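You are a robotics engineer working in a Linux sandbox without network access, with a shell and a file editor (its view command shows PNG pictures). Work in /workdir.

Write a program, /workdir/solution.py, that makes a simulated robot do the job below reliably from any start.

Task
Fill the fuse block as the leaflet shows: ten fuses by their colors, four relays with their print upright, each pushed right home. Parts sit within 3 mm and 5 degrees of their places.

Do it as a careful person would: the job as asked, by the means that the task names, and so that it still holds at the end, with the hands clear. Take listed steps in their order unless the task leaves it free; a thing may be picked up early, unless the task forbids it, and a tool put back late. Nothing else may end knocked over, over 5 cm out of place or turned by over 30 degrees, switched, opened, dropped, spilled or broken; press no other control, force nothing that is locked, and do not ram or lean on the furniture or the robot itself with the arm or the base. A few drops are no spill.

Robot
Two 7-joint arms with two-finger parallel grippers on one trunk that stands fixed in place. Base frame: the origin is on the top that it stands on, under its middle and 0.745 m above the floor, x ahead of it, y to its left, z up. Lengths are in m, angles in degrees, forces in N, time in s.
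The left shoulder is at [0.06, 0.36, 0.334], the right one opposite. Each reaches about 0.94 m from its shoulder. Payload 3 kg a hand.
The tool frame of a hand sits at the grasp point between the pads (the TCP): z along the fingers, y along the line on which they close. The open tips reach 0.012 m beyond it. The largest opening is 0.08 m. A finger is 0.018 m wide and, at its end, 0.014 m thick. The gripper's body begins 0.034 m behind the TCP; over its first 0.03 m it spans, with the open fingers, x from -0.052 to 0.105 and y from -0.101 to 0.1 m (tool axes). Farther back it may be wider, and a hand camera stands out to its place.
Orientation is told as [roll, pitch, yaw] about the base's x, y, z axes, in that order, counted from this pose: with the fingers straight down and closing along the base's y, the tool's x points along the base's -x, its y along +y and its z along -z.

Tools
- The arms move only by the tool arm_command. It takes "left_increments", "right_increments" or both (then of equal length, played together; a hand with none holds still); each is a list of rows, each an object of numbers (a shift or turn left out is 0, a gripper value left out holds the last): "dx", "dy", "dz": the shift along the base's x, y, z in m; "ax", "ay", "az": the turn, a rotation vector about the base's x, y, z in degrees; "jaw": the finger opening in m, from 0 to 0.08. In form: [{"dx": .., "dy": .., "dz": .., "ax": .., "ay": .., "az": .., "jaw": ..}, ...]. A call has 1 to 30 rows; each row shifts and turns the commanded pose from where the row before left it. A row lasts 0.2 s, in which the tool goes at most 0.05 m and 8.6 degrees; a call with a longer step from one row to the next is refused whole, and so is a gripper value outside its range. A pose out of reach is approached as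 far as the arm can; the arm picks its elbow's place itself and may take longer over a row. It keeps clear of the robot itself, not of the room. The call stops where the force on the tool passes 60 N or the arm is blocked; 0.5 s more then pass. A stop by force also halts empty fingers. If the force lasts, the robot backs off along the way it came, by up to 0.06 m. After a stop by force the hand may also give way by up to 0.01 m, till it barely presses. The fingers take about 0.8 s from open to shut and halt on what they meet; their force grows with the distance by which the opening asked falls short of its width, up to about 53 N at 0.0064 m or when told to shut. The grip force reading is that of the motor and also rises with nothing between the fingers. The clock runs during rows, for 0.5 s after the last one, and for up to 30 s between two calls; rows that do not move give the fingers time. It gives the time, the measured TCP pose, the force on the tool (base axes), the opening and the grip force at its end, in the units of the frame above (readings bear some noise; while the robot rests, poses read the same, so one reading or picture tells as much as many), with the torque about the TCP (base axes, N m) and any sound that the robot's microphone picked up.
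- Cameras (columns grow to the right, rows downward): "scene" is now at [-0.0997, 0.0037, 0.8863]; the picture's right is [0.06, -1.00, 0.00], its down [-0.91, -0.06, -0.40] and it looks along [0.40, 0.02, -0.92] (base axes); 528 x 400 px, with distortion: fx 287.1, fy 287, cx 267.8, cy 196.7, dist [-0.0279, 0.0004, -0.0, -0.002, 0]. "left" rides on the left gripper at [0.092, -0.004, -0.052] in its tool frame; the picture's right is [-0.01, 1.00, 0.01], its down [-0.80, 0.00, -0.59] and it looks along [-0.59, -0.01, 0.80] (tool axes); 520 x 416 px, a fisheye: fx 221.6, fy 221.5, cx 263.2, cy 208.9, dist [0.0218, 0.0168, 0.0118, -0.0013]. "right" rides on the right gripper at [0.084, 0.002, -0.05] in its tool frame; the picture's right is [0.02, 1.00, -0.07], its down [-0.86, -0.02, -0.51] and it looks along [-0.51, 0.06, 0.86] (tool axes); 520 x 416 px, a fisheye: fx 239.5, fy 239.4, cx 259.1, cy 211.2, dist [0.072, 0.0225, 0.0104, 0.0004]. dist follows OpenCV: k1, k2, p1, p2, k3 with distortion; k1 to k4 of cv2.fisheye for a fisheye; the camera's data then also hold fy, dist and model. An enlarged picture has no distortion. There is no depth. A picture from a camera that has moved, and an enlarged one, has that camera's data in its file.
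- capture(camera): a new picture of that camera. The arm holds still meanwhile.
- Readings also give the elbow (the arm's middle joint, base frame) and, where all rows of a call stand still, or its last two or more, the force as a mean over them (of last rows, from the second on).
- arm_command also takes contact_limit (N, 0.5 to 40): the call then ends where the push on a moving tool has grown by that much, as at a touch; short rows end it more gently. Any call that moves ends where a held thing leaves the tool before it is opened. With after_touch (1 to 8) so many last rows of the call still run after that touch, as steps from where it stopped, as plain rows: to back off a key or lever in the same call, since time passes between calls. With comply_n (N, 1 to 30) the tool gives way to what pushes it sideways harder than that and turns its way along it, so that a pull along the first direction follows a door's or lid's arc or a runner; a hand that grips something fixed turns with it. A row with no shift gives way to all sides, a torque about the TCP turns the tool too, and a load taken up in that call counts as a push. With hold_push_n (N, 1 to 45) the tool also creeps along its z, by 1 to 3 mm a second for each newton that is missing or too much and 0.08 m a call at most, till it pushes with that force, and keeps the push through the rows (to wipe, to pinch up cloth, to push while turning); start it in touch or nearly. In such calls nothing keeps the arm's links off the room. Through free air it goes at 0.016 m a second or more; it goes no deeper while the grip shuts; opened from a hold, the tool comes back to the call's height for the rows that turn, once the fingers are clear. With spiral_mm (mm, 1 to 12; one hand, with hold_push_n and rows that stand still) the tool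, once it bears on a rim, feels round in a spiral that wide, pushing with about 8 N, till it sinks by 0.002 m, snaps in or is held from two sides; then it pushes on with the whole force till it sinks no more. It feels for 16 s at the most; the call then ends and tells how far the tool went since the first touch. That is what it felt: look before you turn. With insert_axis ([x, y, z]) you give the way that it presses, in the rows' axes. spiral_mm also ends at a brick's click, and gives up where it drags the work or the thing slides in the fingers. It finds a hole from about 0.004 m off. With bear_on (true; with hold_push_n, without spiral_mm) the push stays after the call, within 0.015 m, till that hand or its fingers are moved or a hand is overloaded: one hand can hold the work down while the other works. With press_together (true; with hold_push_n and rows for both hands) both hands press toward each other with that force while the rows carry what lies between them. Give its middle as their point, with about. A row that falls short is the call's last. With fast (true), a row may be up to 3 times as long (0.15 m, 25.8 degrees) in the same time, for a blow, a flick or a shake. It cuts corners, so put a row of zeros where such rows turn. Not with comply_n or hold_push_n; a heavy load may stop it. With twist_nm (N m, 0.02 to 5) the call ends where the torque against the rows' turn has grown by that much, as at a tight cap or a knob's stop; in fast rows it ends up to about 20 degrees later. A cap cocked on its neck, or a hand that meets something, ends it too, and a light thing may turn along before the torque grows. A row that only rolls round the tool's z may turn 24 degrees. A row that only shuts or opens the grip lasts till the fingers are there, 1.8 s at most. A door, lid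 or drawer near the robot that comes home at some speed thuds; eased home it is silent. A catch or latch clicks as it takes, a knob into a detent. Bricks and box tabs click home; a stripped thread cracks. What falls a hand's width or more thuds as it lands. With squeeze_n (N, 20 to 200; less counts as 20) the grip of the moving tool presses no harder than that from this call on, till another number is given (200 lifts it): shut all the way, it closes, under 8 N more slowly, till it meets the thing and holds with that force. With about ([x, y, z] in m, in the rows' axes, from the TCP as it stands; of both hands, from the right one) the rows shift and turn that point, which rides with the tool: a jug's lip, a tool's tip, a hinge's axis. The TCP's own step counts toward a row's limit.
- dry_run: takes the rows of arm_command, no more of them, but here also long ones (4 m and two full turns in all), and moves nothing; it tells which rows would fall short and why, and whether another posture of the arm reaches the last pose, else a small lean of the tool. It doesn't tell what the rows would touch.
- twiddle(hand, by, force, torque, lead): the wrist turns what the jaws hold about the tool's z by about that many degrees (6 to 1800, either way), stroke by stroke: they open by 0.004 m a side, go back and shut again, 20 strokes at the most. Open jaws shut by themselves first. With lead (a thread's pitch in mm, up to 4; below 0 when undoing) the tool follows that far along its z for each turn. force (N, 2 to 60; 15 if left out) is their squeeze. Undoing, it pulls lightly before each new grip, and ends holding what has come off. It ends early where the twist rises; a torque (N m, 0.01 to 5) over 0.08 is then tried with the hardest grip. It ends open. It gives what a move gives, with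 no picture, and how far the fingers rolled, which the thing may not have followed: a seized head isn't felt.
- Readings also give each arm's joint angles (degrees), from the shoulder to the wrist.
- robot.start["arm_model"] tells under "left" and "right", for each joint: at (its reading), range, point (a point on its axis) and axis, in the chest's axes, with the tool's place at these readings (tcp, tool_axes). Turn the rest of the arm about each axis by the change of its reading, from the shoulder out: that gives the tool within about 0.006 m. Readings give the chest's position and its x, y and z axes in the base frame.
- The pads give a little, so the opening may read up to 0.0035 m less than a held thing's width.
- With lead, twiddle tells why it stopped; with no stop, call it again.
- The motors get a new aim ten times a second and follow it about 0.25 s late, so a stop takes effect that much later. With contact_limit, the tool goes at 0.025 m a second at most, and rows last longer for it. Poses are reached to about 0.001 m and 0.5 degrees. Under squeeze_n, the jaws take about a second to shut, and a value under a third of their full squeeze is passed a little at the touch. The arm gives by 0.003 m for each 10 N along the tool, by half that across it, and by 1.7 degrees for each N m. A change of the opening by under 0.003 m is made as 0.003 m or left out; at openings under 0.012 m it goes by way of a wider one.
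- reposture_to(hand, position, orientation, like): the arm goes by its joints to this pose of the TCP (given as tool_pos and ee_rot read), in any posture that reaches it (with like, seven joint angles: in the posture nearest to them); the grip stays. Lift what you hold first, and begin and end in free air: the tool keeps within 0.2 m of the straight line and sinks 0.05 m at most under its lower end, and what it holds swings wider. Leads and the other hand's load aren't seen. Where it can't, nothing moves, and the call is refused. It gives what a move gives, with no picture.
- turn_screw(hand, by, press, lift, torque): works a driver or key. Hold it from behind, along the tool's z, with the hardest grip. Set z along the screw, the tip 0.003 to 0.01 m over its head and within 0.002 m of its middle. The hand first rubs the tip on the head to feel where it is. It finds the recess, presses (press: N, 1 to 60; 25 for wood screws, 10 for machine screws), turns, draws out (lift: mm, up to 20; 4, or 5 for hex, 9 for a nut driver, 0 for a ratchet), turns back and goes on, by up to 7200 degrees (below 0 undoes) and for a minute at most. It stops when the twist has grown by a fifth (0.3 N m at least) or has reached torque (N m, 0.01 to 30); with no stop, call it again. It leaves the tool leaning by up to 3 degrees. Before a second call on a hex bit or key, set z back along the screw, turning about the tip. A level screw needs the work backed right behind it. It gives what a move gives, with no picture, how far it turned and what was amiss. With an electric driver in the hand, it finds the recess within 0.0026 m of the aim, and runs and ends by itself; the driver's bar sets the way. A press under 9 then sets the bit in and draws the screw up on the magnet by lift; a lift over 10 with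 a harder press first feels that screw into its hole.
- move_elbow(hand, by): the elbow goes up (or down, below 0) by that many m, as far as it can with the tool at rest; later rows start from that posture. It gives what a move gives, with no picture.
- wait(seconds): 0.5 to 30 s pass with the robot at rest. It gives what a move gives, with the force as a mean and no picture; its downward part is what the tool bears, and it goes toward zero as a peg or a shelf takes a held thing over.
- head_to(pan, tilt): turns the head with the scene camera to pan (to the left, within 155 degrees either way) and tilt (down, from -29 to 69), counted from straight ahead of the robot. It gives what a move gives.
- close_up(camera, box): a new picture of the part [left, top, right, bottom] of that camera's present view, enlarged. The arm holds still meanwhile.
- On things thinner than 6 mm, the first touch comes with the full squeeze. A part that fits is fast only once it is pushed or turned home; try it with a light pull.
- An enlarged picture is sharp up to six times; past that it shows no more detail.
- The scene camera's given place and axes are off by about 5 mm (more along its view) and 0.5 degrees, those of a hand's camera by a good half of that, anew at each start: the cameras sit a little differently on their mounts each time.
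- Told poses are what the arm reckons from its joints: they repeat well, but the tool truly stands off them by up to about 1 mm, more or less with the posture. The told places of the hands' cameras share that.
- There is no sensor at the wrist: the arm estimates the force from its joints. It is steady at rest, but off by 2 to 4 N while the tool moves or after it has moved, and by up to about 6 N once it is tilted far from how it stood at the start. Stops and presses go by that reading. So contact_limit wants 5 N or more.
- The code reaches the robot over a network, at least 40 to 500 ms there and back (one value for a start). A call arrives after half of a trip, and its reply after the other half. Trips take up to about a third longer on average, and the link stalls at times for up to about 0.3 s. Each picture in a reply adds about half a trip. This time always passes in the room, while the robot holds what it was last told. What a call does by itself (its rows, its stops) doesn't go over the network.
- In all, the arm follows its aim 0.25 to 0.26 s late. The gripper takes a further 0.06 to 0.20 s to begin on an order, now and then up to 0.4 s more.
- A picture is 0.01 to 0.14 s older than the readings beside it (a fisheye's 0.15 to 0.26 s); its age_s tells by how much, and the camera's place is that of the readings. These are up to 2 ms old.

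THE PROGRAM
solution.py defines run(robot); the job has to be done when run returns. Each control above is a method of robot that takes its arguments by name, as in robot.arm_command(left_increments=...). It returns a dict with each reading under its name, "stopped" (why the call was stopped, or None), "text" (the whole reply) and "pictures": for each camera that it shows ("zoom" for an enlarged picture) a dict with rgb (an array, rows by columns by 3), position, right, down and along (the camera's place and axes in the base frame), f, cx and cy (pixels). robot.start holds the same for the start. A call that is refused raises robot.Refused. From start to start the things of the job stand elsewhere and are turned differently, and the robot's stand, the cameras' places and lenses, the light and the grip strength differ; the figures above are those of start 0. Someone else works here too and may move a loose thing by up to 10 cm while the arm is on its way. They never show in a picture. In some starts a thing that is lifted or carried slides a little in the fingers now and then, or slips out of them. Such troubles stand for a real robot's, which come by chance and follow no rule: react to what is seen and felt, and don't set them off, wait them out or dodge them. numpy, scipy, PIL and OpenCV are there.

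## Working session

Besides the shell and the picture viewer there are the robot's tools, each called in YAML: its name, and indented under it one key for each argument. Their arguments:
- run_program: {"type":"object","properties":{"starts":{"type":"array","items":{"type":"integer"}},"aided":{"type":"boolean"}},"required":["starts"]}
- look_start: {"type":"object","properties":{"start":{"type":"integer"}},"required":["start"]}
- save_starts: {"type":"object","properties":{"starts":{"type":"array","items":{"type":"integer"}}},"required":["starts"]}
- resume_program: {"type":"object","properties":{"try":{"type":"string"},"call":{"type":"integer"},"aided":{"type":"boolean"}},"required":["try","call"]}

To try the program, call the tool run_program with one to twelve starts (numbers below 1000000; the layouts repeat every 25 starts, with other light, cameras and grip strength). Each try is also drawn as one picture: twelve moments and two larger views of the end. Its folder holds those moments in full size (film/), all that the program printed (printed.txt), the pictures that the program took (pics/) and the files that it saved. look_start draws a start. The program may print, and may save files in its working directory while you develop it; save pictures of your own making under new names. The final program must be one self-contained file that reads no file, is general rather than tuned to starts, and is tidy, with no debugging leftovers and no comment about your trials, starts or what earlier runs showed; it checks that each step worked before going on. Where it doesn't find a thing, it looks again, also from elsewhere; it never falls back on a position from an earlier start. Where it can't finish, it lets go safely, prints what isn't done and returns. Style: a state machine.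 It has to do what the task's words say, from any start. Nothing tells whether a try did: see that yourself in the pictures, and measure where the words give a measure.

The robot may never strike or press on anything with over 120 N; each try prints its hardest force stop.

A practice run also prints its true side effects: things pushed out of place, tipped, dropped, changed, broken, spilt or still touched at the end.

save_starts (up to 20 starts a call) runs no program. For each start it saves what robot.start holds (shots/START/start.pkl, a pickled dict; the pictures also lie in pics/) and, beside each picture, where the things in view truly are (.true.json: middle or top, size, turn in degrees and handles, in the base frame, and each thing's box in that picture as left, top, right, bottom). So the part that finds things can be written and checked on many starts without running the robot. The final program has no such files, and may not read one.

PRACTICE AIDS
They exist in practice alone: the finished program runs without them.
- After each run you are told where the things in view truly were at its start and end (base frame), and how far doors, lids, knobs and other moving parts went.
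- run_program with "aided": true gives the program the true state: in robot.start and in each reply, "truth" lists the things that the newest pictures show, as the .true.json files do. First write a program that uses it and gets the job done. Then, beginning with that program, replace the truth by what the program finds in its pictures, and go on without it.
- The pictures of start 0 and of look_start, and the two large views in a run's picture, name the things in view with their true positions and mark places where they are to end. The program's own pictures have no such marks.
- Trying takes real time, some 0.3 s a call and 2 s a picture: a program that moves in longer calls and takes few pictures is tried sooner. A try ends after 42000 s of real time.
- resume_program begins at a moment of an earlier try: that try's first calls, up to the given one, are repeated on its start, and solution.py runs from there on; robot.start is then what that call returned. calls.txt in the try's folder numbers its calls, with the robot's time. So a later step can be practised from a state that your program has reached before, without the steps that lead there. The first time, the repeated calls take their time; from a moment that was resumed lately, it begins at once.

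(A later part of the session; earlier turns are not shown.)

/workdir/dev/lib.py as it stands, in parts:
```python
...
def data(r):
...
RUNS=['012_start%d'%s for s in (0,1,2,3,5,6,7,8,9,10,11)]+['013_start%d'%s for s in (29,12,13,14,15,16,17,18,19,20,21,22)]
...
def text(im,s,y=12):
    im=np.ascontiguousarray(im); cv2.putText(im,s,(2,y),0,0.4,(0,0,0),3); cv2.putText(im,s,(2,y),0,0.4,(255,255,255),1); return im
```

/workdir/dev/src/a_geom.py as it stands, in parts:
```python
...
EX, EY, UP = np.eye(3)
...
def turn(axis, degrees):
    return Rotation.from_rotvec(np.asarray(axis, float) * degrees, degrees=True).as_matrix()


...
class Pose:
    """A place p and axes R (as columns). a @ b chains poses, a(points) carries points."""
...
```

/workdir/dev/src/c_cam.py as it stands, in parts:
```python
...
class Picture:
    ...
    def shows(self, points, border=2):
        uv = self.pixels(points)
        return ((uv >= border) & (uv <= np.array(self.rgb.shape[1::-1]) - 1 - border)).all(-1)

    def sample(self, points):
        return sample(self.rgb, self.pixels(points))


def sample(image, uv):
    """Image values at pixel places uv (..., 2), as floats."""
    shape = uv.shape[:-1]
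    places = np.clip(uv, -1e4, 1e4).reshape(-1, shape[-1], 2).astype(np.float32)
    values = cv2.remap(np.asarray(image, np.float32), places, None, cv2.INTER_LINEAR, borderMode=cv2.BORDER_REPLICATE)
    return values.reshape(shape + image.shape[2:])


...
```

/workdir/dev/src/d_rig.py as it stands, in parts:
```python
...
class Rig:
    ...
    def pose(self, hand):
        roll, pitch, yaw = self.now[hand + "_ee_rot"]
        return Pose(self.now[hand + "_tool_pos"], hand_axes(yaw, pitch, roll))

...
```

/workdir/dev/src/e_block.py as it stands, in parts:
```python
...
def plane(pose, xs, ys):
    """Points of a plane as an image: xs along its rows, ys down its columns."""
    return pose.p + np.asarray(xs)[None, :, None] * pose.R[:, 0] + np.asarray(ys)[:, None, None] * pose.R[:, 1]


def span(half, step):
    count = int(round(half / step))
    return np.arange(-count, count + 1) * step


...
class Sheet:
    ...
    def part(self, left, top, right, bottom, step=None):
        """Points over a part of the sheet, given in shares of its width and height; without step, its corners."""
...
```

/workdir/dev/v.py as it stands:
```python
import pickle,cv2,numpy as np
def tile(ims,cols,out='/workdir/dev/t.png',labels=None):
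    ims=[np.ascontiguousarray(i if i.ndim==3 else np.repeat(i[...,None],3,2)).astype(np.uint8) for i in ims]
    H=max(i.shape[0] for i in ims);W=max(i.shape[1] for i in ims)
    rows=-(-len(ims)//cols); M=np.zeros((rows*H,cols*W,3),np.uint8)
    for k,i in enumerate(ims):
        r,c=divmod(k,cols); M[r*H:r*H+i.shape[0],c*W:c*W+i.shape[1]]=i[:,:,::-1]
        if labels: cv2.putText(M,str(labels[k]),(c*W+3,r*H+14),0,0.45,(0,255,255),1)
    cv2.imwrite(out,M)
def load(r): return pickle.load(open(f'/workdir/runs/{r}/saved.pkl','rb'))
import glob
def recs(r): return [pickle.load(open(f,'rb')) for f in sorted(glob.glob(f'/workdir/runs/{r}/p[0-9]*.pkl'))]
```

```bash
cd /workdir; cat dev/src/f_parts.py dev/devlog.py dev/x_survey.py dev/lib.py
```

```text
# ---------------------------------------------------------------- the parts

BEVEL = 0.25 * MM


def levelled(pose):
    """The pose with its most upright axis set plumb."""
    axis = pose.R[:, abs(pose.R[2]).argmax()]
    return Pose(pose.p, Rotation.align_vectors(UP, axis * np.sign(axis[2]))[0].as_matrix() @ pose.R)


class Shape:
    """A kind of part. Its frame: origin amid the body, z away from the pins, axes as the block's when seated."""

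    def __init__(self, name, half, pins, pin_length, scale):
        self.name = name
        self.half = np.array(half) * MM * scale
        self.pin_length = pin_length * MM * scale
        self.pin_half = abs(np.array(pins)).max((0, 1)) * MM * scale + 0.4 * MM
        lines = []
        for axis, signs in itertools.product(range(3), grid((-1, 1), (-1, 1))):
            lines.append([np.insert(signs, axis, end) * (self.half - BEVEL) for end in (-1, 1)])
        root, tip = -self.half[2], -self.half[2] - self.pin_length
        for a, b in np.array(pins) * MM * scale:
            lines += [[[*end, root], [*end, tip + 1.5 * MM]] for end in (a, b)]
            lines.append([[*(a + share * (b - a)), tip] for share in (0.2, 0.8)])
        marks = []
        for index, (a, b) in enumerate(np.array(lines)):
            count = max(2, round(np.linalg.norm(b - a) / (3.5 * MM)))
            marks += [(a + (b - a) * (i + 0.7) / (count + 0.4), unit(b - a), index) for i in range(count)]
        self.points, self.along, self.line = (np.array(column) for column in zip(*marks))
        self.on_body = self.line < 12
        # The turns that leave the body looking about the same, grouped by the side on which they leave the pins.
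        turns = [R for R in Rotation.create_group("O").as_matrix().round() + 0.0 if abs(abs(R) @ self.half - self.half).max() < 2 * MM]
        self.lookalikes = [[R for R in turns if (R[:, 2] == side).all()] for side in np.unique([R[:, 2] for R in turns], axis=0)]

    def weights(self, pose, eye, screens):
        """How much each point of the edges counts from eye: nothing if hidden, less inside the silhouette."""
        seen = ~Box(pose, self.half - 1.2 * BEVEL).hides(pose(self.points), eye)
        for box in screens:
            seen &= ~box.hides(pose(self.points), eye)
        facing = (abs(self.points) > self.half - 1.1 * BEVEL) & ((pose.inverse()(eye) - self.points) * self.points > 0)
        return seen * np.where(self.on_body, np.array([0, 1, 0.4, 0.4])[facing.sum(1)], 0.6)


def fuse_shape(scale):
    return Shape("fuse", (4.45, 14.6, 10.8), [[(0, y - 4), (0, y + 4)] for y in (-8.2, 8.2)], 12.7, scale)


def relay_shape(scale):
    pins = [[(x, y - 3.15), (x, y + 3.15)] for x, y in ((-8.4, 0), (8.4, 0), (0, -6.4))] + [[(-3.15, 8.6), (3.15, 8.6)]]
    return Shape("relay", (14, 14, 12.75), pins, 11.5, scale)


def edge_field(image):
    """Edges as vectors of twice their normal's angle, of length about 1 on any clear edge."""
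    logs = np.log(blur(image, 0.8) + 12)
    light = logs.mean(-1, keepdims=True)
    logs = light + 2 * blur(logs - light, 0.7)
    gx, gy = (cv2.Sobel(logs, cv2.CV_32F, dx, 1 - dx, scale=1 / 8) for dx in (1, 0))
    xx, yy, xy = (np.einsum("ijc,ijc->ij", a, b) for a, b in ((gx, gx), (gy, gy), (gx, gy)))
    power = xx + yy
    floor = 6 * np.percentile(power[::3, ::3], 40) + 0.012 ** 2
    return np.dstack([xx - yy, 2 * xy]) / (cv2.dilate(power, np.ones((3, 3))) + floor)[..., None]


class Fitter:
    """Fits a part's edges to those in pictures of a place."""
    BLURS = (1.6 * MM, 0.8 * MM, 0.35 * MM)

    def __init__(self, pictures, centre, reach=0.045, screens=()):
        self.screens, self.views = screens, []
        self.random = np.random.default_rng(0)
        for picture in pictures:
            if not picture.shows(centre, 12):
                continue
            pose = picture.pose
            uv = picture.pixels(centre + reach * np.vstack([pose.R.T, -pose.R.T]))
            low = np.maximum(uv.min(0), 0).astype(int)
            high = uv.max(0).astype(int)
            edges = edge_field(picture.rgb[low[1]:high[1], low[0]:high[0]])
            sigmas = np.array(self.BLURS) * np.ptp(uv, axis=0).mean() / (2 * reach)
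            self.views.append((picture, pose, low, [blur(edges, s) * np.hypot(1, s / 1.4) for s in sigmas]))

    def support(self, shape, p, R, level):
        """For poses (p, R): how well each point of the edges lies on an edge, by view, pose and point."""
        points = shape.points @ R.transpose(0, 2, 1) + p[:, None]
        ahead = points + MM * shape.along @ R.transpose(0, 2, 1)
        out = []
        for picture, pose, low, fields in self.views:
            uv = picture.pixels(points, pose)
            dx, dy = np.moveaxis(picture.pixels(ahead, pose) - uv, -1, 0)
            edge = sample(fields[level], uv - low)
            out.append((edge[..., 0] * (dy * dy - dx * dx) - edge[..., 1] * 2 * dx * dy) / (dx * dx + dy * dy + 1e-9))
        return np.clip(out, -0.2, 1.2)

    def weights(self, shape, pose):
        points, out = pose(shape.points), []
        for picture, eye, _, _ in self.views:
            length = np.linalg.norm(np.cross(unit(points - eye.p), shape.along @ pose.R.T), axis=1)
            out.append(shape.weights(pose, eye.p, self.screens) * length * picture.shows(points))
        return np.array(out)

    def score(self, shape, pose, level=2, which=1):
        weights = self.weights(shape, pose) * which
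        return (self.support(shape, pose.p[None], pose.R[None], level)[:, 0] * weights).sum() / (weights.sum() + 1)

    def fit(self, shape, pose, spread, axes=np.eye(3), levels=(0, 0, 0, 1, 1, 2, 2), count=120, which=1):
        """Search round pose by spread (three shifts in mm, three turns in degrees, along axes) for the best fit."""
        mean, scatter = np.zeros(6), np.diag(np.array(spread, float))
        best = pose
        for level in levels:
            tries = mean + self.random.normal(size=(count, len(scatter))) @ scatter
            tries[0] = mean
            p, R = pose.p + tries[:, :3] * MM @ axes.T, turn(tries[:, 3:] @ axes.T, 1) @ pose.R
            scores = np.einsum("vnk,vk->n", self.support(shape, p, R, level), self.weights(shape, best) * which)
            elite = tries[np.argsort(-scores)[:count // 8]]
            scatter = (elite - (mean + elite.mean(0)) / 2) * 1.1 / np.sqrt(len(elite))
            mean = np.average(elite, 0, np.arange(len(elite), 0, -1))
            best = Pose(pose.p + axes @ mean[:3] * MM, turn(axes @ mean[3:], 1) @ pose.R)
        return best

    def settle(self, shape, pose, table):
        """Fit a part that rests about at pose: level unless it clearly leans, its pins on the side where they show."""
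        def merit(fit):
            sunk = table - fit(shape.points)[:, 2].min()
            return (self.score(shape, fit) - 0.2) * self.weights(shape, fit).sum() * (1 if sunk < 5 * MM else 0.5)

        def best_way(body, spread):
            ways = [max((body @ Pose(R=R) for R in turns), key=merit) for turns in shape.lookalikes]
            return max((self.fit(shape, way, spread, levels=(1, 1, 2, 2), count=64) for way in ways), key=merit)

        level = self.fit(shape, levelled(pose), (1.2, 1.2, 1.5, 0, 0, 4), count=80, which=shape.on_body)
        level = best_way(level, (0.7, 0.7, 0.7, 0, 0, 1))
        afloat = level(shape.points)[:, 2].min() - table
        if abs(afloat) < 12 * MM:
            lying = self.fit(shape, level.shifted(-afloat * UP), (1.5, 1.5, 0.3, 0, 0, 2), count=80, which=shape.on_body)
            level = max(level, best_way(lying, (0.7, 0.7, 0.7, 0, 0, 1)), key=merit)
        tips = [pose] + [Pose(level.p + 2 * MM * UP, turn(axis, 14) @ level.R) for axis in np.vstack([level.R.T, -level.R.T])
                         if abs(axis[2]) < 0.5]
        leaning = max((self.fit(shape, tip, (1.2, 1.2, 1.5, 7, 7, 3), which=shape.on_body) for tip in tips),
                      key=lambda fit: self.score(shape, fit, which=shape.on_body))
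        if leaning.gap(levelled(leaning))[1] > 4:
            leaning = self.fit(shape, best_way(leaning, (0.7, 0.7, 0.7, 2, 2, 1)), (0.4, 0.4, 0.5, 2, 2, 1), levels=(1, 2, 2, 2))
            if leaning.gap(levelled(leaning))[1] > 4 and merit(leaning) > 1.15 * merit(level):
                return leaning
        return level

    def tints(self, shape, pose):
        """The median colour of each face that a view shows well."""
        out = []
        for (picture, eye, _, _), axis, sign in itertools.product(self.views, range(3), (-1, 1)):
            points = pose(np.insert(grid(*[np.linspace(-0.8, 0.8, 7)] * 2), axis, sign, 1) * shape.half)
            if sign * pose.R[:, axis] @ unit(eye.p - points[24]) > 0.3:
                out.append(np.r_[np.median(picture.sample(points[None])[0], 0), sign * pose.R[2, axis]])
        return np.array(out)


def find_tops(pictures, low, high, height, halves):
    """Level rectangles at a height, between the corners low and high: (score, x, y, yaw) for each likely one."""
    step, rim = 1.25 * MM, 18
    xs, ys = np.arange(low[0] - rim * step, high[0] + rim * step, step), np.arange(low[1] - rim * step, high[1] + rim * step, step)
    total, views = np.zeros((len(ys), len(xs), 2), np.float32), np.zeros((len(ys), len(xs), 1), np.float32)
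    points = plane(Pose([0, 0, height]), xs, ys)
    for picture in pictures:
        rows, cols = np.nonzero(picture.shows(points[::8, ::8]))
        if len(rows) > 9:
            part = np.s_[max(8 * rows.min() - 8, 0):8 * rows.max() + 8, max(8 * cols.min() - 8, 0):8 * cols.max() + 8]
            seen = picture.shows(points[part], 4)[..., None]
            total[part] += edge_field(sample(blur(picture.rgb, 0.6), picture.pixels(points[part]))) * seen
            views[part] += seen
    edges = total / (views + 0.3)
    size = np.array(views.shape[:2]) - 2 * rim
    yaws = np.arange(0, 180, 7.5)
    scores = np.empty((len(yaws), *size), np.float32)
    for index, yaw in enumerate(yaws):
        across = edges @ turn(UP, 2 * yaw)[:2, 0].astype(np.float32)
        sides = np.zeros((4, *size), np.float32)
        for side, (axis, sign) in zip(sides, itertools.product((0, 1), (-1, 1))):
            for share in np.linspace(-0.75, 0.75, 6):
                col, row = np.rint(turn(UP, yaw)[:2, :2] @ (np.roll([sign, share], axis) * halves) / step).astype(int) + rim
                side += across[row:row + size[0], col:col + size[1]]
            side *= (1 - 2 * axis) / 6
        scores[index] = (sides.mean(0) + sides.min(0)) / 2
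    best = scores.max(0)
    rows, cols = np.nonzero((best >= cv2.dilate(best, np.ones((9, 9)))) & (best > 0.25))
    return [(best[r, c], xs[c + rim], ys[r + rim], yaws[scores[:, r, c].argmax()]) for r, c in zip(rows, cols)]


# ---- DEV ONLY
import pickle, time, traceback
_lf = []
def log(*a):
    with open('log.txt', 'a') as f: print(*a, file=f)
def _extra(o): return [l for l in o['text'].split('\n') if not l.startswith(('left_','right_','left joints','right joints','chest','head','time'))] or ''
_call = Rig.call
_n = [0]
SAVED = {}
def _logged(self, name, **k):
    t0 = time.time()
    try: o = _call(self, name, **k)
    except Trouble as e:
        log('   REFUSED', name, e, {a: np.round(b, 3).tolist() for a, b in k.items() if a in ('position', 'orientation', 'like', 'box')}); raise
    _n[0] += 1
    h = k.get('hand') or k.get('camera') or ('left' if 'left_increments' in k else 'right')
    if name in ('capture', 'close_up'):
        pic = list(o['pictures'].values())[0]
        pickle.dump(dict(pic=pic, hand=h, now={a: b for a, b in self.now.items() if a not in ('pictures', 'truth', 'arm_model')}, truth=o.get('truth'),
                         err={a: (m.error.p, m.error.R) for a, m in self.mount.items()}), open('p%04d.pkl' % _n[0], 'wb'))
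        log('   #%d' % _n[0], name, h, k.get('box', ''))
    elif name == 'dry_run': log('   #%d dry' % _n[0], o['text'])
    else:
        log('   #%d %.1f' % (_n[0], o['time_s']), name[:5], h[0], o[h+'_tool_pos'], o[h+'_ee_rot'], o[h+'_opening'], o[h+'_ft_force'], [int(x) for x in o[h+'_joint angles']],
            'dq %.0f' % abs(np.array(k['like'])-o[h+'_joint angles']).max() if 'like' in k else '', _extra(o))
    return o
Rig.call = _logged
def wall(x): return Box(Pose([x+0.5,0,0.5]),np.array([0.5,2,1]))
def run(robot):
    rig=Rig(robot)
    pickle.dump(robot.start,open('start.pkl','wb'))
    truth={}
    for h in HANDS:
        p=rig.pose(h); p=p.shifted(UP*(0.38-p.p[2])); rig.slide(h,p); rig.slide(h,p.shifted(EX*min(0,0.44-p.p[0])))
    rig.obstacles+=[wall(0.56),Box(Pose([0.85,0,0.14]),np.array([0.37,1.5,0.16]))]
    rig.floor=0.2
    ahead=[]
    for h in HANDS:
        rig.park(OTHER[h])
        rig.travel(h,Pose([0.4,SIDE[h]*0.2,0.42],hand_axes(0,-25))); ahead.append(rig.capture(h))
    sheets=spot_sheets(ahead,-0.005); log('SHEETS',[(s.pose.p.round(3).tolist(),round(s.score,2)) for s in sheets])
    rig.obstacles=TRUNK+[s.box for s in sheets]+[wall(max(s.pose.p[0] for s in sheets)+0.15)]; rig.floor=0.1
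    eye=np.array([0.38,min(s.pose.p[1] for s in sheets)-0.05,0.45]); rig.view('right',eye,eye-UP,0)
    sc,block=spot_block(rig.capture('right'))
    pic=rig.zoom('right',block.at(BLOCK_MIDDLE*[1,1,0]+grid((-0.19,0.19),(-0.13,0.13),[0]))); block,sl,px=match_slots(pic,block,0.07); log('BLOCK',sc,len(sl))
    seen=[]; marks={'survey':[],'leaf':[],'cal':[],'look':{}}
    def note():
        for t in pickle.load(open('p%04d.pkl'%_n[0],'rb'))['truth'] or []: truth[(t['name'],tuple(np.round(t['centre'],3)))]=t
    for h in ('right','left'):
        c=block.at([0,0.028,0])
        for yaw,tilt,far in ((-50,25,0.21),(10,5,0.42),(80,25,0.2),(150,15,0.3)):
            yaw*=-SIDE[h]
            try: rig.view(h,c+turn(UP,yaw)@turn(EY,-tilt)@UP*far,c,yaw)
            except Trouble as e: log('TROUBLE',e); continue
            pic=rig.zoom(h,block.at(SLOT_MIDDLES*1.15)); marks['cal'].append(_n[0]); _,sl,px=match_slots(pic,block); log('SLOTS',len(sl))
            if len(sl)>=20: seen.append((pic,sl,px))
        block,mis=calibrate(seen,block,list(rig.mount.values())); log('CAL',block.pose.p,block.scale,mis,[(m.error.p.round(4),rotvec(m.error.R).round(2)) for m in rig.mount.values()])
        for k,dy in enumerate(np.arange(-0.39,0.53,0.13)):
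            y=block.pose.p[1]+dy
            if (y<-0.05)!=(h=='right'): continue
            x=(0.42,0.27)[k%2]
            try: rig.view(h,np.array([x,np.clip(y,block.pose.p[1]-0.3,0.5),0.45]),np.array([max(x,0.36),y,0]),0)
            except Trouble as e: log('TROUBLE',e); continue
            rig.capture(h); marks['survey'].append(_n[0]); note()
            for x in (0.2,0.43): rig.zoom(h,np.array([x,y,0])+0.2*np.array([0.8*EX,-0.8*EX,EY,-EY])); marks['survey'].append(_n[0])
        s=min(sheets,key=lambda s:s.pose.p[1])
        if (s.pose.p[1]<0)==(h=='right'):
            c=s.part(0,0,1,1).mean(0); rig.view(h,c+0.36*unit(s.pose.R[:,2]+0.3*UP),s.part(0,0,1,0.4).mean(0),heading(s.pose.R[:,0])+90)
            rig.zoom(h,s.part(-.03,0,1.03,1)); marks['leaf'].append(_n[0]); rig.zoom(h,s.part(.62,.66,1.03,1.03)); marks['leaf'].append(_n[0])
        rig.park(h)
    log(list(truth.values())[:2])
    parts=[t for t in truth.values() if t['name'].split()[-1] in ('fuse','relay')]
    log('PARTS',[t['name'] for t in parts])
    for h in ('right','left'):
        for i,t in enumerate(parts):
            c=np.array(t['centre'])
            if (c[1]<-0.0)!=(h=='right'): continue
            yaw=heading(c-rig.chain[h].point[0]); ns=[]
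            for az,tilt in ((0,0),(100,32),(-140,32)):
                try: rig.view(h,c+turn(UP,yaw+az)@turn(EY,tilt)@UP*0.22,c,yaw)
                except Trouble as e: log('TROUBLE',e); continue
                rig.zoom(h,c+0.075*np.array([EX,-EX,EY,-EY])); ns.append(_n[0])
            marks['look'][i]=ns
        rig.park(h)
    pickle.dump(dict(marks=marks,parts=parts,truth=list(truth.values()),block=(block.pose.p,block.pose.R,block.scale),sheets=[(s.pose.p,s.pose.R,s.size,s.score) for s in sheets]),open('world.pkl','wb'))
    rig.capture('left')
from v import *
import time,sys
for _f in sorted(glob.glob('/workdir/dev/src/*.py')): exec(compile(open(_f).read(),_f,'exec'))
np.set_printoptions(precision=4,suppress=True,linewidth=200)
class M0:
    def __init__(s): s.error=Pose()
def pics(run):
    R=recs(run); ms={h:M0() for h in HANDS}
    for h in HANDS: ms[h].error=Pose(*R[-1]['err'][h])
    out=[]
    for r,f in zip(R,sorted(glob.glob(f'/workdir/runs/{run}/p[0-9]*.pkl'))):
        p=Picture(r['pic'],ms[r['hand']]); p.rec=r; p.n=int(f[-8:-4]); out.append(p)
        h=r['hand']; ro,pi,ya=r['now'][h+'_ee_rot']; p.tool=Pose(r['now'][h+'_tool_pos'],hand_axes(ya,pi,ro)); p.opening=r['now'][h+'_opening']
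    return out,ms
def data(r):
    P,ms=pics(r); w=pickle.load(open(f'/workdir/runs/{r}/world.pkl','rb'))
    c=w.get('recal')
    if c:
        for h in HANDS: ms[h].error=Pose(*c[3][h])
    else: c=w['block']
    w['blk']=Block(Pose(c[0],c[1]),c[2]); w['P']={p.n:p for p in P}
    w['shs']=[Sheet(Pose(p,R),size,sc) for p,R,size,sc in w['sheets']]
    return w
RUNS=['012_start%d'%s for s in (0,1,2,3,5,6,7,8,9,10,11)]+['013_start%d'%s for s in (29,12,13,14,15,16,17,18,19,20,21,22)]
COL=['yellow']*3+['green']*2+['orange']*2+['red']+['blue']*2+['brown','white','white','blue']
def draw(p,shape,pose,size=200,reach=0.033,screens=()):
    uv=p.pixels(pose.p); r=np.linalg.norm(p.pixels(pose.p+reach*p.pose.R[:,0])-uv); k=size/(2*r)
    im=cv2.warpAffine(p.rgb,np.array([[k,0,size/2-k*uv[0]],[0,k,size/2-k*uv[1]]]),(size,size))
    for u,wt in zip(p.pixels(pose(shape.points)),shape.weights(pose,p.pose.p,screens)):
        if wt>0: cv2.circle(im,tuple(int(round(v)) for v in (u-uv)*k+size/2),1,(0,255,255),-1)
    return im
def text(im,s,y=12):
    im=np.ascontiguousarray(im); cv2.putText(im,s,(2,y),0,0.4,(0,0,0),3); cv2.putText(im,s,(2,y),0,0.4,(255,255,255),1); return im
```

```bash
cd /workdir/dev; cat v.py t4.py t5.py t8.py exp_handover.py; ls ../runs | head -80
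```

```text
import pickle,cv2,numpy as np
def tile(ims,cols,out='/workdir/dev/t.png',labels=None):
    ims=[np.ascontiguousarray(i if i.ndim==3 else np.repeat(i[...,None],3,2)).astype(np.uint8) for i in ims]
    H=max(i.shape[0] for i in ims);W=max(i.shape[1] for i in ims)
    rows=-(-len(ims)//cols); M=np.zeros((rows*H,cols*W,3),np.uint8)
    for k,i in enumerate(ims):
        r,c=divmod(k,cols); M[r*H:r*H+i.shape[0],c*W:c*W+i.shape[1]]=i[:,:,::-1]
        if labels: cv2.putText(M,str(labels[k]),(c*W+3,r*H+14),0,0.45,(0,255,255),1)
    cv2.imwrite(out,M)
def load(r): return pickle.load(open(f'/workdir/runs/{r}/saved.pkl','rb'))
import glob
def recs(r): return [pickle.load(open(f,'rb')) for f in sorted(glob.glob(f'/workdir/runs/{r}/p[0-9]*.pkl'))]
from lib import *
LIE=turn(EY,90)
def cands(w):
    b=w['blk']; F,Rl=fuse_shape(b.scale),relay_shape(b.scale)
    ps=[w['P'][n] for n in w['marks']['survey'] if w['P'][n].k is None]
    low=[0.03,b.pose.p[1]-0.45]; high=[0.6,b.pose.p[1]+0.55]; out=[]
    for sh,R,top in ((F,LIE,8.9),(F,np.eye(3),39.6),(Rl,LIE,28),(Rl,np.eye(3),45)):
        half=abs(R)@sh.half; z=b.table+top*MM*b.scale
        for sc,x,y,yaw in find_tops(ps,low,high,z,half[:2]-0.2*MM):
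            pose=Pose([x,y,z-half[2]],turn(UP,yaw)@R)
            if min(bx.distance(pose.p) for bx in [b.box]+TRUNK+[s.box for s in w['shs']])>0: out.append((sc,sh,pose,top))
    return ps,sorted(out,key=lambda c:-c[0])
if __name__=='__main__':
  for r in RUNS[int(sys.argv[1])::2]:
    w=data(r); t=time.time(); ps,C=cands(w); dt=time.time()-t
    tr=[]
    for t in w['parts']:
        m=[c[0] for c in C if c[1].name==t['name'].split()[-1] and np.linalg.norm(c[2].p-t['centre'])<0.011]
        tr.append(max(m,default=0))
    fp=[(round(c[0],2),c[3]) for c in C if min(np.linalg.norm(c[2].p-t['centre']) for t in w['parts'])>0.025]
    print(r[9:],'%.1fs'%dt,(np.array(tr)*100).astype(int),len(fp),' '.join('%.2f/%d'%f for f in fp[:4]))
from t4 import *
res=[]
for r in RUNS[int(sys.argv[1])::2]:
    w=data(r); t0=time.time(); ps,C=cands(w); F=[]
    for sc,sh,pose,top in C:
        f=Fitter(ps,pose.p); p=f.settle(sh,pose,w['blk'].table); F.append((f.score(sh,p),sh,p,f.score(sh,p,2,~sh.on_body),f.tints(sh,p)))
    K=[]
    for c in sorted(F,key=lambda c:-c[0]):
        if all(np.linalg.norm(c[2].p-k[2].p)>0.014 for k in K): K.append(c)
    dt=time.time()-t0; tr=[]; cl=[]
    for i,t in enumerate(w['parts']):
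        m=[c for c in K if c[1].name==t['name'].split()[-1] and np.linalg.norm(c[2].p-t['centre'])<0.011]
        if not m: tr.append('MISS'); continue
        sc,sh,p,ps_,tint=m[0]; err=p([0,0,-sh.pin_length/2])-t['centre']; tr.append('%d'%(100*sc)+('!' if np.linalg.norm(err)>0.004 else ''))
        f=Fitter([w['P'][n] for n in w['marks']['look'][i]],p.p)
        if not f.views: continue
        q=f.settle(sh,p,w['blk'].table); e2=q([0,0,-sh.pin_length/2])-t['centre']; s2=f.score(sh,q); tl=np.degrees(np.arccos(q.R[2,2].clip(-1,1))); cl.append('%d'%(100*s2)+('T%d/%d'%(tl,t['tilt']) if abs(tl-t['tilt'])>3 or t['tilt']%90 not in (0,1,2,88,89) else '')+('!' if np.linalg.norm(e2)>0.0025 else ''))
        res.append(dict(r=r,i=i,t=t,sc=sc,pin=ps_,err=err,e2=e2,s2=s2,pin2=f.score(sh,q,2,~sh.on_body),p=(p.p,p.R),q=(q.p,q.R),tint=tint,tint2=f.tints(sh,q),nv=len(f.views)))
    fp=[c for c in K if min(np.linalg.norm(c[2].p-t['centre']) for t in w['parts'])>0.011]
    print(r[9:],'%.1fs'%dt,len(C),*tr,'|',*cl,'|',len(fp),' '.join('%d'%(100*f[0]) for f in fp[:3]))
pickle.dump(res,open('res%s.pkl'%sys.argv[1],'wb'))
from lib import *
WB={}
for r in RUNS:
    w=data(r); o={'left':[],'right':[]}
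    for n,sl,px in w['seen']:
        p=w['P'][n]; c=p.sample(w['blk'].at(plane(Pose(),span(0.108,0.0005),span(0.008,0.0005)-0.025))).reshape(-1,3); c=c[c.max(1)<245].mean(0)
        o[p.rec['hand']].append(c/c.mean())
    for h in HANDS: WB[r,h]=np.mean(o[h],0)
    if r in RUNS[:23:3]: print(r,*[(np.mean(v,0).round(2),np.ptp(v,axis=0).max().round(2).item()) for v in o.values()])
res=pickle.load(open('res0.pkl','rb'))+pickle.load(open('res1.pkl','rb'))
F={}
for x in res:
    h='right' if x['t']['centre'][1]<0 else 'left'
    c0=x['tint2'][:,:3]; c=c0/WB[x['r'],h]; top=x['tint2'][:,3]>0.6
    o=[]
    for g in (1,2.2):
        d=c**g; v=np.stack([d[:,0]-(d[:,1]+d[:,2])/2,(d[:,1]-d[:,2])*0.866],1)/(d.max(1)[:,None]+15**g); wt=np.where(c0.max(1)>252,0.05,1)
        o+=[heading((v*wt[:,None]).sum(0)),heading((v*wt[:,None])[top].sum(0))]
    F.setdefault(x['t']['colour']+x['t']['name'][4:],[]).append(o+[np.linalg.norm(v[top].mean(0))])
for k,v in F.items(): print(k,np.percentile(v,[0,50,100],axis=0).T.round(2).tolist())
import numpy as np, cv2, pickle, time
from scipy.spatial.transform import Rotation as Rot
R0=np.diag([-1.,1,-1])
def rpy2R(r): return Rot.from_euler('xyz',r,degrees=True).as_matrix()@R0
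def R2rpy(R): return Rot.from_matrix(R@R0).as_euler('xyz',degrees=True)
class B:
    def __init__(s,robot):
        s.r=robot; s.last=robot.start; s.n=0; s.saved={}
    def call(s,name,**k):
        o=getattr(s.r,name)(**k)
        if 'left_tool_pos' in o: s.last=o
        return o
    def pose(s,h): return np.array(s.last[h+'_tool_pos']),rpy2R(s.last[h+'_ee_rot'])
    def move(s,h,p,R=None,jaw=None,step=0.04,**k):
        p0,Ra=s.pose(h)
        R=Ra if R is None else R
        d=np.array(p)-p0; rv=Rot.from_matrix(R@Ra.T).as_rotvec(degrees=True)
        n=int(max(1,np.ceil(np.linalg.norm(d)/step),np.ceil(np.linalg.norm(rv)/8)))
        row=dict(zip(['dx','dy','dz','ax','ay','az'],map(float,np.r_[d,rv]/n)))
        if jaw is not None: row['jaw']=jaw
        while n>0:
            o=s.call('arm_command',**{h+'_increments':[row]*min(n,30)},**k); n-=30
            if o['stopped']: print('STOP',o['stopped']); break
        return o
    def cap(s,cam,name):
        o=s.call('capture',camera=cam); s.saved[name]=(o['pictures'][cam],{k:v for k,v in s.last.items() if k!='pictures'},o.get('truth')); return o
    def zoom(s,cam,box,name):
        o=s.call('close_up',camera=cam,box=box); s.saved[name]=(o['pictures']['zoom'],{k:v for k,v in s.last.items() if k!='pictures'},o.get('truth')); return o
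    def dump(s): pickle.dump(s.saved,open('saved.pkl','wb'))
def project(pic,P):
    P=np.atleast_2d(P)-pic['position']; q=np.stack([P@pic['right'],P@pic['down'],P@pic['along']],-1)
    m=pic.get('model'); fy=pic.get('fy',pic['f'])
    if m=='fisheye':
        r=np.hypot(q[:,0],q[:,1]); t=np.arctan2(r,q[:,2]); k=pic['dist']
        s=t*(1+k[0]*t**2+k[1]*t**4+k[2]*t**6+k[3]*t**8)/np.maximum(r,1e-9); x,y=q[:,0]*s,q[:,1]*s
    else: x,y=q[:,0]/q[:,2],q[:,1]/q[:,2]
    return np.stack([pic['f']*x+pic['cx'],fy*y+pic['cy']],-1)
def boxof(pic,P,pad=0):
    u=project(pic,P); lo=u.min(0)-pad; hi=u.max(0)+pad
    return [int(max(0,lo[0])),int(max(0,lo[1])),int(min(520,hi[0])),int(min(416,hi[1]))]
def camT(start,h):
    pic=start['pictures'][h]; p=np.array(start[h+'_tool_pos']); R=rpy2R(start[h+'_ee_rot'])
    return R.T@(pic['position']-p), R.T@np.stack([pic['right'],pic['down'],pic['along']],1)
def lookpose(start,h,target,along,right,dist):
    t,C=camT(start,h); a=np.array(along,float); a/=np.linalg.norm(a); r=np.array(right,float); r-=a*(a@r); r/=np.linalg.norm(r)
    R=np.stack([r,np.cross(a,r),a],1)@C.T; R=Rot.from_matrix(R).as_matrix()
    return np.array(target)-a*dist-R@t,R
def zbox(pic,P,half):
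    u=project(pic,P)[0]; return [int(u[0]-half),int(u[1]-half),int(u[0]-half)+2*half,int(u[1]-half)+2*half]
def extra(o): return [l for l in o['text'].split('\n') if not l.startswith(('left_','right_','left joints','right joints','chest','head','time'))] or ''

def log(*a): print(*a,file=open('log.txt','a'))
def campic(b,h):
    p,Rr=b.pose(h); t,C=camT(b.r.start,h); pic=dict(b.r.start['pictures'][h]); pic['position']=p+Rr@t
    pic['right'],pic['down'],pic['along']=(Rr@C).T; return pic
def st(b,h,tag): o=b.last; log(tag,o['time_s'],o[h+'_tool_pos'],o[h+'_ee_rot'],o[h+'_opening'],o[h+'_ft_force'],[int(x) for x in o[h+'_joint angles']],extra(o))
def near(o,p,r=0.04): return [(t['centre'],t['yaw'],t['tilt']) for t in o['truth'] if np.linalg.norm(np.array(t['centre'])-p)<r]
def run(robot):
    b=B(robot); S=robot.start
    def z(h,name,half=60):
        p,Rr=b.pose(h); o=b.zoom(h,zbox(campic(b,h),p+Rr@[0,0,0.022],half),name); log(name,near(o,p,0.07)); b.dump(); return o
    def jaw(h,w): b.call('arm_command',**{h+'_increments':[{'jaw':w},{}]}); st(b,h,'jaw')
    def go(h,p,R,**k): b.move(h,p,R,**k); st(b,h,'go'); b.move(h,p,R)
    a=np.radians(7); ex=np.array([np.sin(a),-np.cos(a),0]); ey=np.array([np.cos(a),np.sin(a),0]); O=np.array([0.2755,-0.0711,0.0358]); up=np.array([0,0,1.])
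    def cycle(g,t,c,ang,L,body,thick,zt):
        u=np.array([np.cos(np.radians(ang)),np.sin(np.radians(ang)),0]); R=rpy2R([0,0,ang])
        top=np.array(c)+u*L/2; gap=body-0.008+0.009
        p=top-u*gap; p[2]=zt
        go(g,p+up*0.15,R,jaw=0.045); go(g,p,R); jaw(g,0); go(g,p+up*0.15,R,step=0.02)
        if b.last[g+'_opening']<0.01: return
        loc=R.T@(top-p)
        RL=rpy2R([0,-45,-90]); RR=rpy2R([0,-45,90]); Rg,Rt=(RL,RR) if g=='left' else (RR,RL)
        H=np.array([0.4,-0.03,0.2])
        pt=H-Rt@[0,0,0.0123-(body-0.008-0.0025)]
        go(t,pt-Rt[:,2]*0.09,Rt,jaw=0.045)
        go(g,H-Rg@loc,Rg)
        go(t,pt-Rt[:,2]*0.03,Rt); z(t,t+'_pre'); z(g,g+'_give')
        log(b.call('dry_run',**{t+'_increments':[dict(zip(('dx','dy','dz'),Rt[:,2]*0.003))]*15})['text'])
        go(t,pt,Rt,step=0.01); st(b,t,'at'); log(pt); b.cap('scene',t+'_scene')
        jaw(t,0); jaw(g,0.045)
        go(g,H-Rg@loc-Rg[:,2]*0.04,Rg); z(t,t+'_has')
        b.move(g,[0.4,0.35 if g=='left' else -0.35,0.3],R0)
        return True
    b.move('right',[0.4,-0.35,0.35],R0)
    if cycle('left','right',[0.319,0.286,-0.0005],70,0.034,0.0216,0.009,0.0085):
        h='right'; R=rpy2R([0,0,97]); q=O+ex*(-4.5*0.02206+0.002)+ey*0.0015+up*0.0353
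        go(h,q+up*0.1,R); go(h,q+up*0.002,R)
        o=b.call('arm_command',right_increments=[{}]*3,hold_push_n=45,spiral_mm=4); st(b,h,'spiral')
        z(h,'in'); jaw(h,0.04); go(h,q+up*0.2,R)
    b.move('right',[0.4,-0.25,0.25],R0)
    if cycle('right','left',[0.385,-0.251,0.009],-20,0.037,0.0255,0.028,0.013):
        h='left'; R=rpy2R([0,0,-60]); q=np.array([0.17,-0.08,-0.005+0.037-0.0027])
        go(h,q+up*0.15,R); go(h,q+up*0.004,R); b.move(h,q-up*0.006,R,step=0.001,contact_limit=5); st(b,h,'touch'); jaw(h,0.045); go(h,q+up*0.04,R); z(h,'stand')
        go(h,q+up*0.2,R)
    h='left'; R=rpy2R([0,0,-80]); q=np.array([0.277,0.234,0.004+0.0123])
    b.move(h,[0.35,0.1,0.25],R)
    R=rpy2R([0,20,-80]); go(h,q+up*0.1,R,jaw=0); go(h,q+up*0.006,R); b.move(h,q-up*0.006,R,step=0.001,contact_limit=6); st(b,h,'touch')
    b.call('arm_command',left_increments=[{'dy':0.003}]*8,hold_push_n=8,insert_axis=[0,0,-1]); st(b,h,'drag'); b.move(h,b.pose(h)[0]+up*0.03,R); z(h,'drag')
003_start0
004_start0
004_start13
004_start17
004_start25
004_start3
004_start50
005_start0
006_start0
007_start0
008_start0
009_start0
010_start3
011_start0
011_start1
011_start17
012_start0
012_start1
012_start10
012_start11
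012_start2
012_start3
012_start4
012_start5
012_start6
012_start7
012_start8
012_start9
013_start12
013_start13
013_start14
013_start15
013_start16
013_start17
013_start18
013_start19
013_start20
013_start21
013_start22
013_start29
```

View /workdir/start0/pics/000_scene.png

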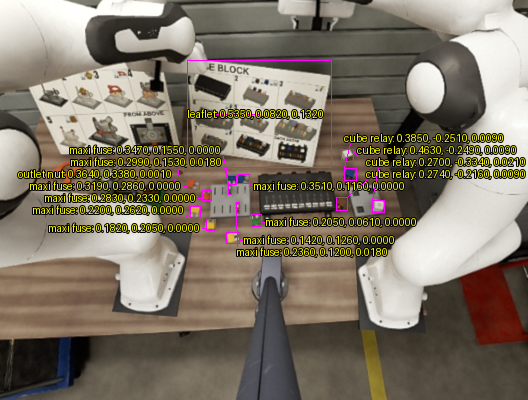

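```bash
cd /workdir/dev; cat t9.py; cat > t10.py <<'E'
from lib import *
def mosaic(ps,pose,xs,ys):
    pts=plane(pose,xs,ys); st=[]
    for p in ps:
        s=p.shows(pts)
        if s.any():
            im=p.sample(pts); im[~s]=np.nan; st.append(im)
    return np.nan_to_num(np.nanmedian(st,0))
if __name__=='__main__':
  import warnings; warnings.simplefilter('ignore')
  ims=[]
  for r in [RUNS[int(i)] for i in sys.argv[1:]]:
    w=data(r); b=w['blk']; ps=[w['P'][n] for n in w['marks']['survey'] if w['P'][n].k is None]
    ims.append(text(mosaic(ps,Pose([0.31,b.pose.p[1]+0.05,b.table+0.018*b.scale],turn(UP,-90)),span(0.5,0.00125),-span(0.25,0.00125)).astype(np.uint8),r))
  tile(ims,2)
E
python t10.py 0 1 3 6 9 12
```

```text
from lib import *
S={}
for r in RUNS:
    w=pickle.load(open(f'../runs/{r}/world.pkl','rb'))
    for t in w['truth']: S.setdefault(t['name'],[]).append(np.array(t['size'])/w['recal'][2]*1000)
for k,v in S.items(): print(k,len(v),np.mean(v,0).round(1),np.std(v,0).round(1))
def level_edges(pictures,points):
    total, views = np.zeros((*points.shape[:2], 2), np.float32), np.zeros((*points.shape[:2], 1), np.float32); eyes={}
    for picture in pictures:
        rows, cols = np.nonzero(picture.shows(points[::8, ::8]))
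        if len(rows) > 9:
            part = np.s_[max(8 * rows.min() - 8, 0):8 * rows.max() + 8, max(8 * cols.min() - 8, 0):8 * cols.max() + 8]
            done=eyes.setdefault(tuple(picture.pose.p.round(2)),np.zeros(points.shape[:2],bool))
            seen = picture.shows(points[part], 4)&~done[part]; done[part]|=seen; seen=seen[...,None]
            total[part] += edge_field(sample(blur(picture.rgb, 0.6), picture.pixels(points[part]))) * seen
            views[part] += seen
    return total/np.maximum(views,3)
ims=[]
for r in ('012_start7','012_start1','013_start21'):
    w=data(r); b=w['blk']; ps=[w['P'][n] for n in w['marks']['survey'] if w['P'][n].k is None]
    xs=np.arange(0.03,0.6,.0015); ys=b.pose.p[1]+np.arange(-0.45,0.7,.0015); hs=np.arange(0,0.1,0.004); t=time.time()
    V=np.array([np.linalg.norm(blur(level_edges(ps,plane(Pose([0,0,b.table+h]),xs,ys)),0.7),axis=-1) for h in hs]); print(time.time()-t)
    pk=(V>=ndimage.maximum_filter(V,(9,5,5))-0.03)&(V>0.5)
    H=np.where(pk,hs[:,None,None],-1).max(0); H=cv2.dilate(H,np.ones((2,2)))
    im=cv2.applyColorMap((H.clip(0,1)*2550).astype(np.uint8),cv2.COLORMAP_JET)[...,::-1]*(H>=0)[...,None]
    pts=plane(Pose([0,0,b.table+0.02]),xs,ys); o=np.nanmedian([np.where(p.shows(pts)[...,None],p.sample(pts),np.nan) for p in ps],0)
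    ims+=[np.nan_to_num(o).transpose(1,0,2),im.transpose(1,0,2)]
tile(ims,2)
```

View /workdir/dev/t.png

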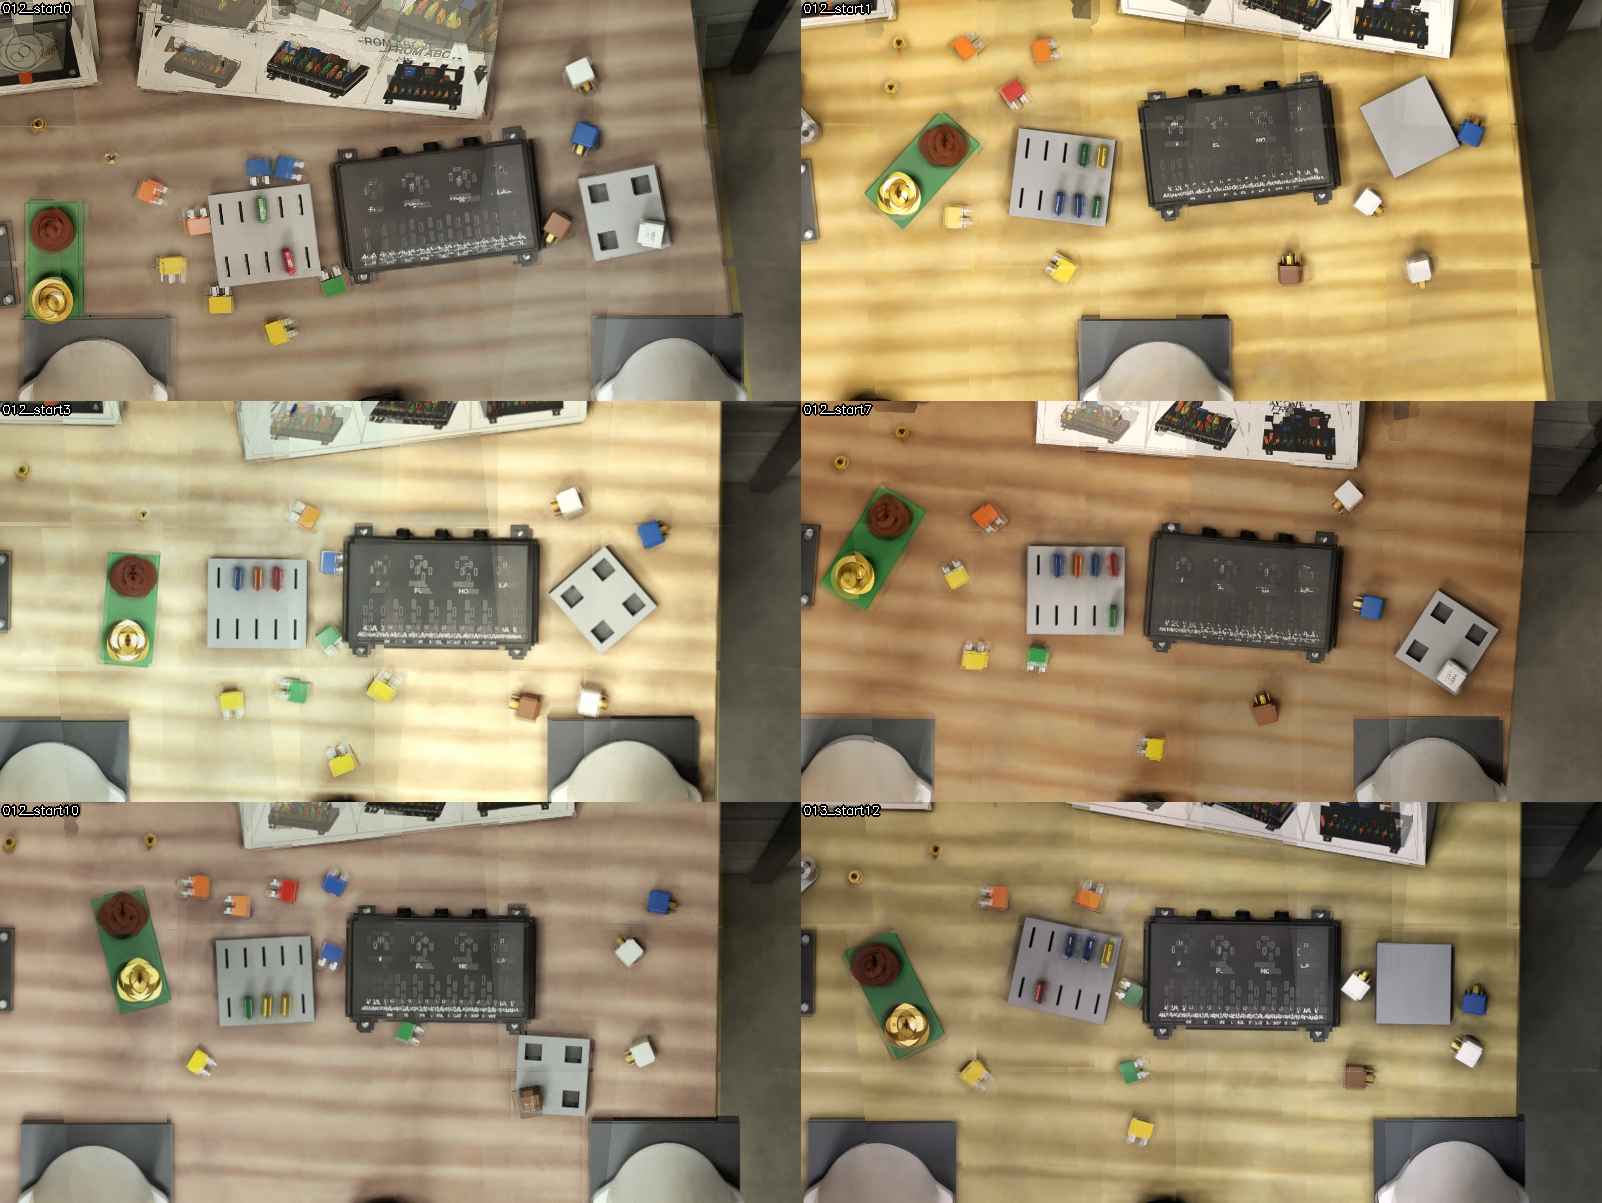

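```bash
cd /workdir/dev; cat > t11.py <<'E'
from lib import *
ims=[]
for r in [RUNS[int(i)] for i in sys.argv[1:]]:
    w=data(r); s=min(w['shs'],key=lambda s:s.pose.p[1]); a,b=[w['P'][n] for n in w['marks']['leaf']]
    ims+=[cv2.resize(a.sample(s.part(0,0,1,1,0.0007)),(600,437)),cv2.resize(b.sample(s.part(.6,.6,1.0,1.0,0.0003)),(600,437))]
tile(ims,2)
E
python t11.py 3 7
```

```text
(no output)
```

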